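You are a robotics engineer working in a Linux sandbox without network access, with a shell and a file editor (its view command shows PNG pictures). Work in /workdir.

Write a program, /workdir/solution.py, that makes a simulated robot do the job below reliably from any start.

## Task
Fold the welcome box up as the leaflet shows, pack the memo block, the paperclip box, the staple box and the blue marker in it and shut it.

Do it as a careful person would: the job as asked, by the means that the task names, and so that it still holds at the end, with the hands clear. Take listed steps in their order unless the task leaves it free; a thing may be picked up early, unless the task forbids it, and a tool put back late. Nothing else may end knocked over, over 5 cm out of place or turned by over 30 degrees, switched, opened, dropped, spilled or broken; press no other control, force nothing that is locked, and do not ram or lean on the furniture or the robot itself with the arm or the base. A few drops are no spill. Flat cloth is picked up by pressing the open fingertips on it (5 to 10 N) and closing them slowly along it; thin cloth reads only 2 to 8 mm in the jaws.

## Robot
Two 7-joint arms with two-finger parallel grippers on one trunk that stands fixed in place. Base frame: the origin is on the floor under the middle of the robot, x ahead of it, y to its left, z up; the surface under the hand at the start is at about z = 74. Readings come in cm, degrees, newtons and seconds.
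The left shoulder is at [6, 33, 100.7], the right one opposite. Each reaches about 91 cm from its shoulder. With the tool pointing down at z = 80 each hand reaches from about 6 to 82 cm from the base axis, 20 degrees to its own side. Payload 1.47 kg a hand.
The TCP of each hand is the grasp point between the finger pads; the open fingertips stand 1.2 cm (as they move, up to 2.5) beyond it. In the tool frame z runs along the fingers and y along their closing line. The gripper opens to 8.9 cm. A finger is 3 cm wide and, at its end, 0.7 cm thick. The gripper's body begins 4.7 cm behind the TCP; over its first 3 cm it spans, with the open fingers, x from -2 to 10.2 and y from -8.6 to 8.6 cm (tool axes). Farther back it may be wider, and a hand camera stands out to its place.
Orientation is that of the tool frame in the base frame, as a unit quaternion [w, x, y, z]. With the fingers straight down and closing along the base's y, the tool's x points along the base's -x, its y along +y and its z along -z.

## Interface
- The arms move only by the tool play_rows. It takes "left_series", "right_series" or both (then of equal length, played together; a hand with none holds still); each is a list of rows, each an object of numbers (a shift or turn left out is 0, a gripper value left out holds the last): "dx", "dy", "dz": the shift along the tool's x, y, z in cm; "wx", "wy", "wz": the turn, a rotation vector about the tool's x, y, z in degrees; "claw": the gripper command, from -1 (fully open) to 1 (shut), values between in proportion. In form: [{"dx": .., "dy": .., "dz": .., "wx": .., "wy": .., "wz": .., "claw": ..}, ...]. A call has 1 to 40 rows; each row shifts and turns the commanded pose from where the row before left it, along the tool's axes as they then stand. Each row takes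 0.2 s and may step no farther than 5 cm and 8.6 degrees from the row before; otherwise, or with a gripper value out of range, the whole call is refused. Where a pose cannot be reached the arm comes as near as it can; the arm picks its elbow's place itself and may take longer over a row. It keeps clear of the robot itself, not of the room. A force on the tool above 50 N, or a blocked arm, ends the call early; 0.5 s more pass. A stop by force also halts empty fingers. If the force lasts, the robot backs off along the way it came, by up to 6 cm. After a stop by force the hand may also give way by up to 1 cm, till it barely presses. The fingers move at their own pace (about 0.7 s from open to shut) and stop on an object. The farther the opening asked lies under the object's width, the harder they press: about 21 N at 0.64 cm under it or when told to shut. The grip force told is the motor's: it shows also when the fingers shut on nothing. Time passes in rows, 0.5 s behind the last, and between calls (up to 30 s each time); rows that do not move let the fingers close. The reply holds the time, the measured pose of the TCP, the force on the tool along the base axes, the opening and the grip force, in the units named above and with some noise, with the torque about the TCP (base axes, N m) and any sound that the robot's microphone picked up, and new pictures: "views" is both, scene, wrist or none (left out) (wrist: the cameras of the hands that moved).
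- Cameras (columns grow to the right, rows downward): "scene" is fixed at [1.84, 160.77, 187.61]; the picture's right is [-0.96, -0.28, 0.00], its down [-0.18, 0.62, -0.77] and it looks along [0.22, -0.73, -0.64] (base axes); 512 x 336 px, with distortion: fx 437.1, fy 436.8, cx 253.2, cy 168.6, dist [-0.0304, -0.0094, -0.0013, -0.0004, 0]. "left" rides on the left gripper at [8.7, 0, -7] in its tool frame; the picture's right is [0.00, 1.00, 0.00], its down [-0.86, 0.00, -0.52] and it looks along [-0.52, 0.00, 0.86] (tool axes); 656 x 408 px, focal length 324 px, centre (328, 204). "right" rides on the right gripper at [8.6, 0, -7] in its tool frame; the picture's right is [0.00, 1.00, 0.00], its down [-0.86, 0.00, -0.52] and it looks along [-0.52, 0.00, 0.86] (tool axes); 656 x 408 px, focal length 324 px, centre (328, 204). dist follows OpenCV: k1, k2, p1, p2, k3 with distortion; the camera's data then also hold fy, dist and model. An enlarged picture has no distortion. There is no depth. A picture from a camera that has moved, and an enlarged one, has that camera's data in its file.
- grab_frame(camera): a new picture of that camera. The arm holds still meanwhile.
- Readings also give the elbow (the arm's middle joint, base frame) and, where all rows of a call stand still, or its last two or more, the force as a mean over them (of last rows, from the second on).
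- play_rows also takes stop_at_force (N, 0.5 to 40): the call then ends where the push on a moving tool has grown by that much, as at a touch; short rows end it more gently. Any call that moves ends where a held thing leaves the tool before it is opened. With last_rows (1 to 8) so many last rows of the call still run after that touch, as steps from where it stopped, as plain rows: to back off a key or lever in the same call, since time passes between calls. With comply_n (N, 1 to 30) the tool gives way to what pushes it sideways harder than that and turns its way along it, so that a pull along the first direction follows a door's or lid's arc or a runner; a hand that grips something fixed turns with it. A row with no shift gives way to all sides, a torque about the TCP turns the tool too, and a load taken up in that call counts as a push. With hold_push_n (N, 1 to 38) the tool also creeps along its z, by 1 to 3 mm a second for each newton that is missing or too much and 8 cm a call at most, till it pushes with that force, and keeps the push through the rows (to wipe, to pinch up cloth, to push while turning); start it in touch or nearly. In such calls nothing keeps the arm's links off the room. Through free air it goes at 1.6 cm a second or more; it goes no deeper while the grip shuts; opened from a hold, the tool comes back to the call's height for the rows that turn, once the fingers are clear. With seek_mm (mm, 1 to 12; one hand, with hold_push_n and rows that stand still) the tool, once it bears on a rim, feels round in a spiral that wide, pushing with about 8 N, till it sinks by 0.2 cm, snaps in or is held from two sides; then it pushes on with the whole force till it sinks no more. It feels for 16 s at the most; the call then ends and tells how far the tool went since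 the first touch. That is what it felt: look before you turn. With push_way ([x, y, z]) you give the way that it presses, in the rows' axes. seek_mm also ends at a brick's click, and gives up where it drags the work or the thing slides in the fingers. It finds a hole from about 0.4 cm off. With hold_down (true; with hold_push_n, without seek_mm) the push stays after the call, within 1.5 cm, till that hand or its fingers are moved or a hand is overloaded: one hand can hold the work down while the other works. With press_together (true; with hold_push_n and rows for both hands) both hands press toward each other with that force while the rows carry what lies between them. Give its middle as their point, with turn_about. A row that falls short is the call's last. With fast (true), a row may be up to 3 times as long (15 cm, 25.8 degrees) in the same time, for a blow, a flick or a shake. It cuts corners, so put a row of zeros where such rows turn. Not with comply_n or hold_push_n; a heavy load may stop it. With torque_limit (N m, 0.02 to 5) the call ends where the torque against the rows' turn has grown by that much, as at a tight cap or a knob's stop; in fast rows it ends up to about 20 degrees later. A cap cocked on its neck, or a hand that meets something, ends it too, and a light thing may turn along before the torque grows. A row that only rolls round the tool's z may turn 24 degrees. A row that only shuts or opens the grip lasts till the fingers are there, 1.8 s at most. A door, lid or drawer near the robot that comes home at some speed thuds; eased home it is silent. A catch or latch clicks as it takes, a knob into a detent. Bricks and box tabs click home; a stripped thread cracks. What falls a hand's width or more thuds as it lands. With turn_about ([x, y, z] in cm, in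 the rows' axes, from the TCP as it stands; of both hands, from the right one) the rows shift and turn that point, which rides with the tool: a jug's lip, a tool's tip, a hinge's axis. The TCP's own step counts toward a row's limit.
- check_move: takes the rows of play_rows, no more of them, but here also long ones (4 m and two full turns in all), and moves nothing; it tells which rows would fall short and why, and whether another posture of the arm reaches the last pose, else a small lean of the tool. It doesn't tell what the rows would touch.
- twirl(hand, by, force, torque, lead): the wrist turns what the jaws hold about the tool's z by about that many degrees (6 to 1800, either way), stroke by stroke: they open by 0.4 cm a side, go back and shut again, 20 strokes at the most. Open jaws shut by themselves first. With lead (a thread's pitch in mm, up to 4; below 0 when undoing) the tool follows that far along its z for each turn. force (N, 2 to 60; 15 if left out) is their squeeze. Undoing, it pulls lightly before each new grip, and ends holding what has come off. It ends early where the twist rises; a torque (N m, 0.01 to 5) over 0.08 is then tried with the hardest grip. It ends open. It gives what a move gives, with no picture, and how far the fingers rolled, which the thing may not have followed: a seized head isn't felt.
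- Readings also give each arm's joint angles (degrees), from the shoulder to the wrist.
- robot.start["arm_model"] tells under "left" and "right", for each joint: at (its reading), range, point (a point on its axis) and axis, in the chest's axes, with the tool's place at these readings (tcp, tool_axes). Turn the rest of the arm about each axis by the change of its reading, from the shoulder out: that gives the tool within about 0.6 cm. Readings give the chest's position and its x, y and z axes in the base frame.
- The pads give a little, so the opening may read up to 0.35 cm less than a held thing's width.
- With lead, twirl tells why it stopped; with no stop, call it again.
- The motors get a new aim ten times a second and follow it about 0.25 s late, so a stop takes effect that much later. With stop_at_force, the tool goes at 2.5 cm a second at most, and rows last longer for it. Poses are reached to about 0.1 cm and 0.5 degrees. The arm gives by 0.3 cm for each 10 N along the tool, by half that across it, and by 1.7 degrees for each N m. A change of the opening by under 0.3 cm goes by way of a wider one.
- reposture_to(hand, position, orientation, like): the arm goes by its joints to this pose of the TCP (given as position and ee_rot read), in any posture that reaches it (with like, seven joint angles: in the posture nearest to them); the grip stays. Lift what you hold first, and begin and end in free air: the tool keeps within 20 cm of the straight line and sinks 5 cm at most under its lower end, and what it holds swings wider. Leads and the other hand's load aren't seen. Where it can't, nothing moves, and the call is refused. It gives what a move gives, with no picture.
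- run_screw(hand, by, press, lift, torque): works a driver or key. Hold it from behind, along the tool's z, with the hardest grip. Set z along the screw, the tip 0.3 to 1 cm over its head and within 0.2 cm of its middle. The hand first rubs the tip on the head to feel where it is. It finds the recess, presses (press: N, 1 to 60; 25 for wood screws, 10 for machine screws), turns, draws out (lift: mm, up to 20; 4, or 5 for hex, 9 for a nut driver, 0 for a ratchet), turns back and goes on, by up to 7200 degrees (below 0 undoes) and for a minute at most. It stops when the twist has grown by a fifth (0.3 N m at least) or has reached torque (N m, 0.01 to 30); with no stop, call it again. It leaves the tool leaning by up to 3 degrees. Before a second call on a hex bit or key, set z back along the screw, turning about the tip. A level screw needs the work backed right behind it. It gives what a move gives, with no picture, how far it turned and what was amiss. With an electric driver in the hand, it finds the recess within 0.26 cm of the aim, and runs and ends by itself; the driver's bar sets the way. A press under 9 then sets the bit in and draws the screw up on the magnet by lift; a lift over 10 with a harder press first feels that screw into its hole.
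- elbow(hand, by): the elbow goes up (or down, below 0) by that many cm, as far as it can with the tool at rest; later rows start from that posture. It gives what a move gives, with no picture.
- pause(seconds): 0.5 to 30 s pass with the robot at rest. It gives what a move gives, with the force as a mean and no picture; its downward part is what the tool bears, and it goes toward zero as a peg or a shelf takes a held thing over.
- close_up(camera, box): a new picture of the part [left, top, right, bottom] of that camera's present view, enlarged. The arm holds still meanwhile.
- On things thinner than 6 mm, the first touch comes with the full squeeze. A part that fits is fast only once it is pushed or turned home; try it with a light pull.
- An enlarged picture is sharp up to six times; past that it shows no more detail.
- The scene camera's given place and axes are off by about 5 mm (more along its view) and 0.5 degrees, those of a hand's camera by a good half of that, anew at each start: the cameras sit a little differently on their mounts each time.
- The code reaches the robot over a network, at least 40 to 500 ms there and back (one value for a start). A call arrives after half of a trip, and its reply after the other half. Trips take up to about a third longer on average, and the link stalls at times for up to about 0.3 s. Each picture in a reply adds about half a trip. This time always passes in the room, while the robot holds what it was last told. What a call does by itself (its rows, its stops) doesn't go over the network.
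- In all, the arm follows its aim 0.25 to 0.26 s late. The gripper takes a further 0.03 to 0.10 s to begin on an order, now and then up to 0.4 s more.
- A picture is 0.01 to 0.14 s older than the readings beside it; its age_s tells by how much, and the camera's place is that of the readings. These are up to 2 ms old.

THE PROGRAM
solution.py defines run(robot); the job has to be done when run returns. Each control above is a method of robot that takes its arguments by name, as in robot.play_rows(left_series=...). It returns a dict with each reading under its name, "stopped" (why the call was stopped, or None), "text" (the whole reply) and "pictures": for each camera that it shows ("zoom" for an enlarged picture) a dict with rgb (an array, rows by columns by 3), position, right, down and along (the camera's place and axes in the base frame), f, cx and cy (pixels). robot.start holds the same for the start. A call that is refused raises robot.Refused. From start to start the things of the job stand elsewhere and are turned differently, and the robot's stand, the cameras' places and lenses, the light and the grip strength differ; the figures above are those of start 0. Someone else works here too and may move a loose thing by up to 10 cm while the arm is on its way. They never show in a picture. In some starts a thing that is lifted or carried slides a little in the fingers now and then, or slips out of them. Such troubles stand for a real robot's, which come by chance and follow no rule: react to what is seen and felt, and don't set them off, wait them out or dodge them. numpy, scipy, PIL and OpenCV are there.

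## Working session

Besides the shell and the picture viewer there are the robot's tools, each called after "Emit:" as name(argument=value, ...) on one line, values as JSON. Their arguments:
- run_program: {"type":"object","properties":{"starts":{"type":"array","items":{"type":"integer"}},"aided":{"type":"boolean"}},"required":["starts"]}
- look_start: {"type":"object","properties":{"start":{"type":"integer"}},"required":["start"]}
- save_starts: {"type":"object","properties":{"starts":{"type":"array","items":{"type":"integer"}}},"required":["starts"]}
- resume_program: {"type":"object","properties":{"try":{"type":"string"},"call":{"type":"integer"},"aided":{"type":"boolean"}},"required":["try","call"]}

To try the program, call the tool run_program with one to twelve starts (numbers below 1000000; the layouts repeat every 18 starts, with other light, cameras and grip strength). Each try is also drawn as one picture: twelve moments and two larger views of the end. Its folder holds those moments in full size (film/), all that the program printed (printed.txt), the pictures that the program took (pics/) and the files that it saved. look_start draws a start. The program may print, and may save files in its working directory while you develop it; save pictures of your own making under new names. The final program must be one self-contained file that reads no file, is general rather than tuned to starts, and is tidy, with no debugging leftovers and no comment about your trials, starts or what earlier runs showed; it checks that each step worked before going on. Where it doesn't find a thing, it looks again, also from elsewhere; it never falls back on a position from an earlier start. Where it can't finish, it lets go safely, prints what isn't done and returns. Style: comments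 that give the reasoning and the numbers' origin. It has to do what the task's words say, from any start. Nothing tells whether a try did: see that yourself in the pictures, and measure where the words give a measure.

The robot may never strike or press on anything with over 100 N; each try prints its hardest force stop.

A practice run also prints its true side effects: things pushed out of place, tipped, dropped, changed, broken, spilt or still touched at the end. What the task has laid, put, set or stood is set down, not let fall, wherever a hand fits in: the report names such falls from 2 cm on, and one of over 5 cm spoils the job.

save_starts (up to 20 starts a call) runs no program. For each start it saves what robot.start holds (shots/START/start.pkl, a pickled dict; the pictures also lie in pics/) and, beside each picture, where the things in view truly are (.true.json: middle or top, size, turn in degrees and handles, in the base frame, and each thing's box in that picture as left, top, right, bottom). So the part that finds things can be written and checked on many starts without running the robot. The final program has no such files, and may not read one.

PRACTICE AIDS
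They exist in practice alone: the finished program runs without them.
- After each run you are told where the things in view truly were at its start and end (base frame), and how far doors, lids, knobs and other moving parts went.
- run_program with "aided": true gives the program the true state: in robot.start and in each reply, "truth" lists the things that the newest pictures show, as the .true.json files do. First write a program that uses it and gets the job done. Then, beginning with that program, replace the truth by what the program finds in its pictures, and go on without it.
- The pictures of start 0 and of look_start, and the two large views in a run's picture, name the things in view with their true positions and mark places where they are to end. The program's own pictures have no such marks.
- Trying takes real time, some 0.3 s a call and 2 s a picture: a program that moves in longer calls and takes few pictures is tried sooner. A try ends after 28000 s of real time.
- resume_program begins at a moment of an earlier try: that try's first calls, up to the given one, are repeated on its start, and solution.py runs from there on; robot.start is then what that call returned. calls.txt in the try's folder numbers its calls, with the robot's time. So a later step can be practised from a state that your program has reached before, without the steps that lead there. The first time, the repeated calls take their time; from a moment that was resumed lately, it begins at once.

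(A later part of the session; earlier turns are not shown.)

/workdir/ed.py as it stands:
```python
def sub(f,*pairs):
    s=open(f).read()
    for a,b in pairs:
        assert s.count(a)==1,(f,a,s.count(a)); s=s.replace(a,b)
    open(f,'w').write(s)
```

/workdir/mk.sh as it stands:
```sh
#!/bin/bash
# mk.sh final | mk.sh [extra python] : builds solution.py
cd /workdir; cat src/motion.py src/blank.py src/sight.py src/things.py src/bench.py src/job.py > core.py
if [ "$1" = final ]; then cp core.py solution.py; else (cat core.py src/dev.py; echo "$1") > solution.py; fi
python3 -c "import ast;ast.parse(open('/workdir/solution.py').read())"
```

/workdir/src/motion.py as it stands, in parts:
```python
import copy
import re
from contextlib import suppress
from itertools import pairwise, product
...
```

```bash
cd /workdir && cat src/blank.py src/sight.py
```

```text
# ---------------------------------------------------------------- the blank
# Measured on the flat blank, in cm. The origin is on the table under the middle of the base, u
# points away from the robot and v to its left, where the lid is. Creases lie at half the thickness.

CARD = 0.3
HALF_U, HALF_V = 9.65, 9.15     # the base, from crease to crease
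WALL = 5.05                     # a wall, from its crease to its edge
EAR_V = 8.85                    # the ears' creases
INNER_END, LID_START, LID_END, FLAP_END = 19.75, 14.3, 31.63, 35.9
WING_U = 9.2


def mirrored(half):
    """An outline from its half at u > 0."""
    return half + [(-u, v) for u, v in half[::-1]]


def make_panels():
    """name: (parent, a point of the crease, the way from the crease to the edge, outline)."""
    panels = {
        "base": (None, (0, 0), (0, 0), mirrored([(9.65, -9.15), (9.65, 9.15)])),
        "front wall": ("base", (0, -9.15), (0, -1), mirrored([(9.65, -14.2), (9.65, -9.15)])),
        "wall top": ("front wall", (0, -14.2), (0, -1), mirrored([(9.35, -14.9), (9.35, -14.2)])),
        "inner wall": ("wall top", (0, -14.9), (0, -1), mirrored(
            [(3.65, -19.75), (3.8, -20.05), (6.8, -20.05), (6.95, -19.75), (9.05, -19.75), (9.35, -14.9)])),
        "back wall": ("base", (0, 9.15), (0, 1), mirrored([(9.65, 9.15), (9.65, 14.3)])),
        "lid": ("back wall", (0, 14.3), (0, 1), mirrored([(9.2, 14.3), (9.2, 31.63)])),
        "flap": ("lid", (0, 31.63), (0, 1), mirrored([(9.1, 31.63), (7.5, 35.9)])),
    }
    for side, s in (("near", -1), ("far", 1)):
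        def placed(outline, t=1):
            return [(s * u, t * v) for u, v in outline][::s * t]
        panels[side + " side"] = ("base", (s * 9.65, 0), (s, 0),
                                  placed([(9.65, -8.85), (14.7, -8.85), (14.7, 8.85), (9.65, 8.85)]))
        panels[side + " wing"] = ("lid", (s * 9.2, 23), (s, 0),
                                  placed([(9.2, 14.95), (10.4, 15.4), (11.5, 16.5), (13.45, 19.5), (13.45, 29.2), (9.2, 30.7)]))
        for end, t in (("front", -1), ("back", 1)):
            panels[f"{side} {end} ear"] = (side + " side", (s * 12.2, t * 8.85), (0, t),
                                           placed([(10.0, 8.85), (14.55, 8.85), (14.55, 12.8), (13.55, 14.7), (10.0, 14.7)], t))
    return panels


PANELS = make_panels()


SLOTS = [[(u - 1.85, -8.7), (u - 1.85, -8.2), (u + 1.85, -8.2), (u + 1.85, -8.7)] for u in (-5.3, 5.3)]


def inside(outline, points):
    """Which points lie within an outline (even-odd rule)."""
    (x0, y0), (x1, y1) = np.array(outline).T[..., None], np.roll(outline, 1, 0).T[..., None]
    x, y = points.T[:2]
    return (((y0 > y) != (y1 > y)) & (((x - x0) * (y1 - y0) - (y - y0) * (x1 - x0)) * (y1 - y0) < 0)).sum(0) % 2 == 1


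def borne_by(name):
    """A panel and all that hang on it."""
    return [name] + [n for child in PANELS if PANELS[child][0] == name for n in borne_by(child)]


def trace(name):
    """Points 0.4 cm apart along a panel's cut edges, on both faces, and along its crease; each with its line's direction."""
    parent, hinge, out, outline = PANELS[name]
    cuts, crease = [], []
    for ring in [outline] + SLOTS * (parent is None):
        for a, b in zip(np.array(ring), np.roll(ring, -1, 0)):
            n, way = max(1, round(np.linalg.norm(b - a) / 0.4)), unit(b - a)
            points = a + np.outer((np.arange(n) + 0.5) / n, b - a)
            beyond = points + 0.05 * vec(way[1], -way[0])
            for point, joined in zip(points, np.any([inside(PANELS[other][3], beyond) for other in PANELS if other != name], 0)):
                if ring is not outline or not joined:
                    cuts += [(*point, z, *way, 0) for z in (0, CARD)]
                elif parent and abs((point - hinge) @ out) < 0.01:
                    crease.append((*point, CARD, *way, 0))
    return np.reshape(cuts, (-1, 2, 3)), np.reshape(crease, (-1, 2, 3))


TRACES = {name: trace(name) for name in PANELS}


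class Box:
    """Where the box lies and how far each crease is folded (degrees)."""

    def __init__(self, centre, yaw, angles=()):
        self.centre, self.yaw = np.array(centre, float), yaw
        self.angle = {**dict.fromkeys(PANELS, 0.0), **dict(angles)}

    @property
    def axes(self):
        return rot_z(self.yaw)

    def at(self, u, v, z=0.0):
        return self.centre + self.axes @ vec(u, v, z)

    def local(self, p):
        return (p - self.centre) @ self.axes

    def posed(self, angles=()):
        """A copy with some creases folded otherwise."""
        return Box(self.centre, self.yaw, {**self.angle, **dict(angles)})

    @staticmethod
    def without(creases, panels=PANELS):
        """Those of the panels that don't hang on these creases."""
        return [name for name in panels if not any(name in borne_by(crease) for crease in creases)]

    def frames(self):
        """For each panel, the turn and shift that take a point of the flat blank to the base frame."""
        frames = {"base": (self.axes, self.centre)}
        for name, (parent, hinge, out, _) in list(PANELS.items())[1:]:
            R, t = frames[parent]
            point, fold = vec(*hinge, CARD / 2), rot((out[1], -out[0], 0), self.angle[name])
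            frames[name] = R @ fold, t + R @ (point - fold @ point)
        return frames

    def frame(self, name):
        return self.frames()[name]

    def corners(self, name):
        R, t = self.frame(name)
        return t + np.array([(u, v, CARD / 2) for u, v in PANELS[name][3]]) @ R.T

    def edges(self, eye, names=PANELS):
        """The points of these panels' edges that show from `eye`, their directions, and the panel of each."""
        frames, lines, owners = self.frames(), [], []
        for name in names:
            (R, t), (cuts, crease), fold = frames[name], TRACES[name], min(self.angle[name], 120)
            if fold > 45:
                # A well folded crease shows where the inner faces meet, and as a rounded ridge outside.
                along = vec(*PANELS[name][2], 0) * CARD / 2 * np.tan(np.radians(fold / 2))
                cuts = np.vstack([cuts, crease + [along, 0 * UP], crease - [0.7 * along + CARD * UP, 0 * UP]])
            lines.append(cuts @ R.T + [t, 0 * t])
            owners += [name] * len(cuts)
        points, ways = np.vstack(lines).swapaxes(0, 1)
        shown = np.ones(len(points), bool)
        for name, (R, t) in frames.items():
            start, ends = (eye - t) @ R, (points - t) @ R
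            for face in (0, CARD):
                share = (face - start[2]) / (ends[:, 2] - start[2] + 1e-9)
                before = (share > 0) & ((1 - share) * np.linalg.norm(ends - start, axis=1) > 0.1)
                shown &= ~(before & inside(PANELS[name][3], start + share[:, None] * (ends - start)))
        return points[shown], ways[shown], np.array(owners)[shown]


# ---------------------------------------------------------------- seeing

BINS = 12   # directions that edges are sorted into


def blurred(image, sigma):
    return cv2.GaussianBlur(image, (0, 0), sigma)


def disc(radius):
    return cv2.getStructuringElement(cv2.MORPH_ELLIPSE, (2 * radius + 1,) * 2)


class View:
    """A hand camera's picture and its edges. `mount` holds the cm and degrees by which that camera sits off its given place."""

    def __init__(self, picture, mount):
        self.rgb, self.mount = picture["rgb"].astype(np.float32), mount
        self.given = np.array(picture["position"]), np.c_[picture["right"], picture["down"], picture["along"]]
        self.f, self.middle = picture["f"], vec(picture["cx"], picture["cy"]) - 0.5
        # Logarithms make an edge count the same in light and shade. The card is hardly brighter
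        # than the table but warmer, so red against blue is a second channel.
        light = np.log(self.rgb + 10)
        channels = np.dstack([light.mean(2), 1.5 * blurred(light[..., 0] - light[..., 2], 1)])
        fine, coarse = (self.slopes(blurred(channels, sigma)) for sigma in (1, 3))
        # Shadows are as steep at the coarse scale as at the fine one, and so drop out.
        sharp = np.sqrt(abs(fine)) - 0.9 * np.sqrt(abs(coarse))
        sharp = np.maximum(0, sharp - 2 * np.median(abs(sharp)))
        self.strength, self.facing = sharp / (sharp + 0.012), fine / (abs(fine) + 1e-12)
        self.clear = np.ones(sharp.shape, bool)
        self.spread = {}

    @staticmethod
    def slopes(channels):
        """The squared gradient as a complex number, whose angle is the same for dark-light and light-dark edges."""
        down, right = np.gradient(channels, axis=(0, 1))
        return ((right + 1j * down) ** 2).sum(2).astype(np.complex64)

    def hide(self, points):
        """Leave out what lies behind the convex body with these corners."""
        pixels, depth = self.project(points)
        if (depth > 1).sum() > 2:
            outline = cv2.convexHull(np.clip(pixels[depth > 1], -3000, 3000).astype(np.int32))
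            self.clear = cv2.fillConvexPoly(self.clear.astype(np.uint8), outline, 0) > 0
            self.strength = self.strength * self.clear

    @property
    def eye(self):
        return self.given[0] + self.given[1] @ self.mount[:3]

    @property
    def axes(self):
        return turned(self.given[1], self.mount[3:])

    def project(self, points):
        seen = (points - self.eye) @ self.axes
        return self.middle + self.f * seen[..., :2] / np.maximum(seen[..., 2:], 0.01), seen[..., 2]

    def lines(self, points, ways):
        """Where pieces of edge lie in the picture, their normals there (complex), and whether they are in clear view."""
        pixels, depth = self.project(points)
        dx, dy = np.moveaxis(self.project(points + 0.01 * ways)[0] - pixels, -1, 0)
        height, width = self.clear.shape
        shown = (depth > 4) & (pixels > 2).all(-1) & (pixels < (width - 3, height - 3)).all(-1)
        pixels = pixels * shown[..., None]
        shown &= self.clear[pixels[..., 1].astype(int), pixels[..., 0].astype(int)]
        return pixels, np.exp(1j * np.arctan2(dx, -dy)), shown

    @staticmethod
    def agreement(facing, normals):
        """1 for an edge with this normal, a half at 16 degrees off."""
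        return np.maximum(0, (facing * np.conj(normals) ** 2).real) ** 4

    def match(self, points, ways, slack):
        """How much more edge there is than by chance within `slack` pixels of each piece; 0 for hidden pieces."""
        if slack not in self.spread:
            maps = [blurred(cv2.dilate(np.float32(self.strength * self.agreement(self.facing, np.exp(1j * np.pi * k / BINS))), disc(slack)), slack / 2)
                    for k in range(BINS)]
            self.spread[slack] = np.array([m - 0.7 * cv2.blur(m, (61, 61)) - 0.1 for m in maps])
        pixels, normals, shown = self.lines(points, ways)
        columns, rows = np.moveaxis(np.rint(pixels).astype(int), -1, 0)
        return shown * self.spread[slack][np.rint(np.angle(normals) * BINS / np.pi).astype(int) % BINS, rows, columns]

    def pull(self, pixels, normals, sigma):
        """How far along its normal the edge near each pixel lies, and how sure that is (0 to 1)."""
        offsets = np.linspace(-2.5, 2.5, 2 * int(3 * sigma) + 7) * sigma
        x, y = (np.float32(p[:, None] + n[:, None] * offsets) for p, n in zip(pixels.T, (normals.real, normals.imag)))
        strength, real, imag = (cv2.remap(np.float32(m), x, y, cv2.INTER_LINEAR) for m in (self.strength, self.facing.real, self.facing.imag))
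        weight = strength * self.agreement(real + 1j * imag, normals[:, None]) * np.exp(-0.5 * (offsets / sigma) ** 2)
        return weight ** 2 @ offsets / ((weight ** 2).sum(1) + 1e-9), weight.max(1)

    def sway(self, points, normals):
        """How many pixels each point moves along its normal for a cm along each base axis."""
        seen, n = (points - self.eye) @ self.axes, np.c_[normals.real, normals.imag]
        return self.f / seen[:, 2:] * np.c_[n, -(n * seen[:, :2]).sum(1) / seen[:, 2]] @ self.axes.T


def search(views, thing, reach, turn, step, names=PANELS):
    """Shift and turn a thing on the table to where its edges meet the pictures' best."""
    shifts = np.mgrid[-reach:reach + 0.01:step, -reach:reach + 0.01:step, :1].reshape(3, -1).T
    # A turn of 3.5 degrees moves the blank's edges by about 1 cm.
    angles = np.linspace(-turn, turn, 2 * int(np.ceil(turn / step / 3.5)) + 1)
    score = np.zeros((len(angles), len(shifts)))
    for view in views:
        points, ways, _ = thing.edges(view.eye, names)
        slack = int(np.clip(0.6 * step * view.f / np.linalg.norm(view.eye - thing.centre), 2, 8))
        for row, R in zip(score, map(rot_z, angles)):
            row += view.match(thing.centre + (points[::3] - thing.centre) @ R.T + shifts[:, None], ways[::3] @ R.T, slack).sum(1)
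    # Of two places that fit about alike, the nearer one is taken.
    score -= (0.06 * abs(score.max()) + 1) * (np.sum(shifts ** 2, 1) / reach ** 2 + (angles[:, None] / turn) ** 2)
    i, j = np.unravel_index(score.argmax(), score.shape)
    thing.centre, thing.yaw = thing.centre + shifts[j], thing.yaw + angles[i]


def search_fold(views, box, name, names):
    """Set a crease to the angle at which these panels meet the pictures' edges best.

    The expected angle stands, give or take 12 degrees, unless edges that should show there are missing.
    """
    def score(angle):
        matches = np.concatenate([view.match(*box.posed({name: angle}).edges(view.eye, names)[:2], 3) for view in views])
        return matches.sum() / np.sqrt(np.count_nonzero(matches) + 30) - abs(angle - expected) / 100
    # The ears hang back by up to 35 degrees; every other panel starts on the table or level with its parent.
    expected, low = box.angle[name], -50 if "ear" in name else -2
    box.angle[name] = max(np.maximum(low, expected + np.arange(-12, 13, 2)), key=score)
    count, share = support(views, box, names)
    if count > 15 and share < 0.55:
        box.angle[name] = max(np.arange(low, 125, 2.5), key=score)


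def refine(views, box, folds, place=(0.5, 1.5), mounts=(), sigmas=(5, 4, 3, 2.5, 2, 2, 1.5, 1.5)):
    """Least squares on the edges' distances, for the box's place, the creases in `folds` and the camera `mounts`.

    `place` and `folds` tell how many cm and degrees each may be off beforehand.
    """
    doubt = np.r_[place[0], place[0], place[1], list(folds.values()), ([0.3] * 6) * len(mounts)]
    moved = np.r_[np.zeros(3 + len(folds)), np.ravel(mounts)]
    for sigma in sigmas:
        H, g, frames = np.diag(doubt ** -2.0), -moved / doubt ** 2, box.frames()
        for view in views:
            points, ways, owners = box.edges(view.eye)
            pixels, normals, shown = view.lines(points, ways)
            if not shown.any():
                continue
            points, owners = points[shown], owners[shown]
            offset, sure = view.pull(pixels[shown], normals[shown], sigma)
            sway = view.sway(points, normals[shown])

            def about(axis, point):
                return np.radians(np.sum(sway * np.cross(axis, points - point), 1))
            J = [sway[:, 0], sway[:, 1], about(UP, box.centre)]
            for name in folds:
                (R, t), (_, hinge, out, _) = frames[name], PANELS[name]
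                J.append(about(R @ vec(out[1], -out[0], 0), t + R @ vec(*hinge, CARD / 2)) * np.isin(owners, borne_by(name)))
            for mount in mounts:
                own = mount is view.mount
                J += [-own * sway @ axis for axis in view.axes.T] + [-own * about(axis, view.eye) for axis in view.axes.T]
            # Neighbouring points err alike, so each counts as if it were 4 pixels off, and the model's 0.1 cm on top.
            J, weight = np.transpose(J), sure / (4 ** 2 + 0.1 * np.sum(sway ** 2, 1))
            H, g = H + J.T @ (weight[:, None] * J), g + J.T @ (weight * offset)
        step = np.linalg.solve(H, g)
        moved += step
        box.centre, box.yaw = box.centre + vec(*step[:2], 0), box.yaw + step[2]
        for name, change in zip(folds, step[3:]):
            box.angle[name] += change
        for mount, change in zip(mounts, step[3 + len(folds):].reshape(-1, 6)):
            mount += change


def support(views, thing, names=PANELS):
    """Of the edge that should show, how many points there are and what share of them is found."""
    sure = []
    for view in views:
        pixels, normals, shown = view.lines(*thing.edges(view.eye, names)[:2])
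        if shown.any():
            sure += list(view.pull(pixels[shown], normals[shown], 2)[1])
    return len(sure), np.mean(np.greater(sure, 0.2)) if sure else 0.0


def fit(views, box, loose=()):
    """Fit a box that is known to 1.6 cm and 4 degrees, but for its `loose` creases (parents first).

    Gives how well the worst picture agrees.
    """
    search(views, box, 1.6, 4, 0.4, box.without(loose))
    for i, name in enumerate(loose):
        search_fold(views, box, name, box.without(loose[i + 1:], borne_by(name)))
    # Folded card creeps back by a few degrees, and a raised lid sags.
    refine(views, box, {name: 3 if abs(angle) > 1 or name in loose else 0.3 for name, angle in list(box.angle.items())[1:]})
    return min((share for count, share in (support([view], box) for view in views) if count > 80), default=0.0)
```

```bash
cd /workdir && python3 - <<'E'
from ed import *
sub('src/motion.py',("import copy\nimport re\n",'''"""Fold the welcome box in the leaflet's order, pack the four things and shut it.

A model of the blank with all its creases is fitted to the edges in the hand cameras' pictures. It
gives every pose, and it tells after each fold whether that has held. One hand presses the box down
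while the other folds; beforehand the box is slid to where both arms reach their work with ease.
"""
import copy
import re
'''))
E
./mk.sh "HOOK=inject({})"
```

```text
(no output)
```

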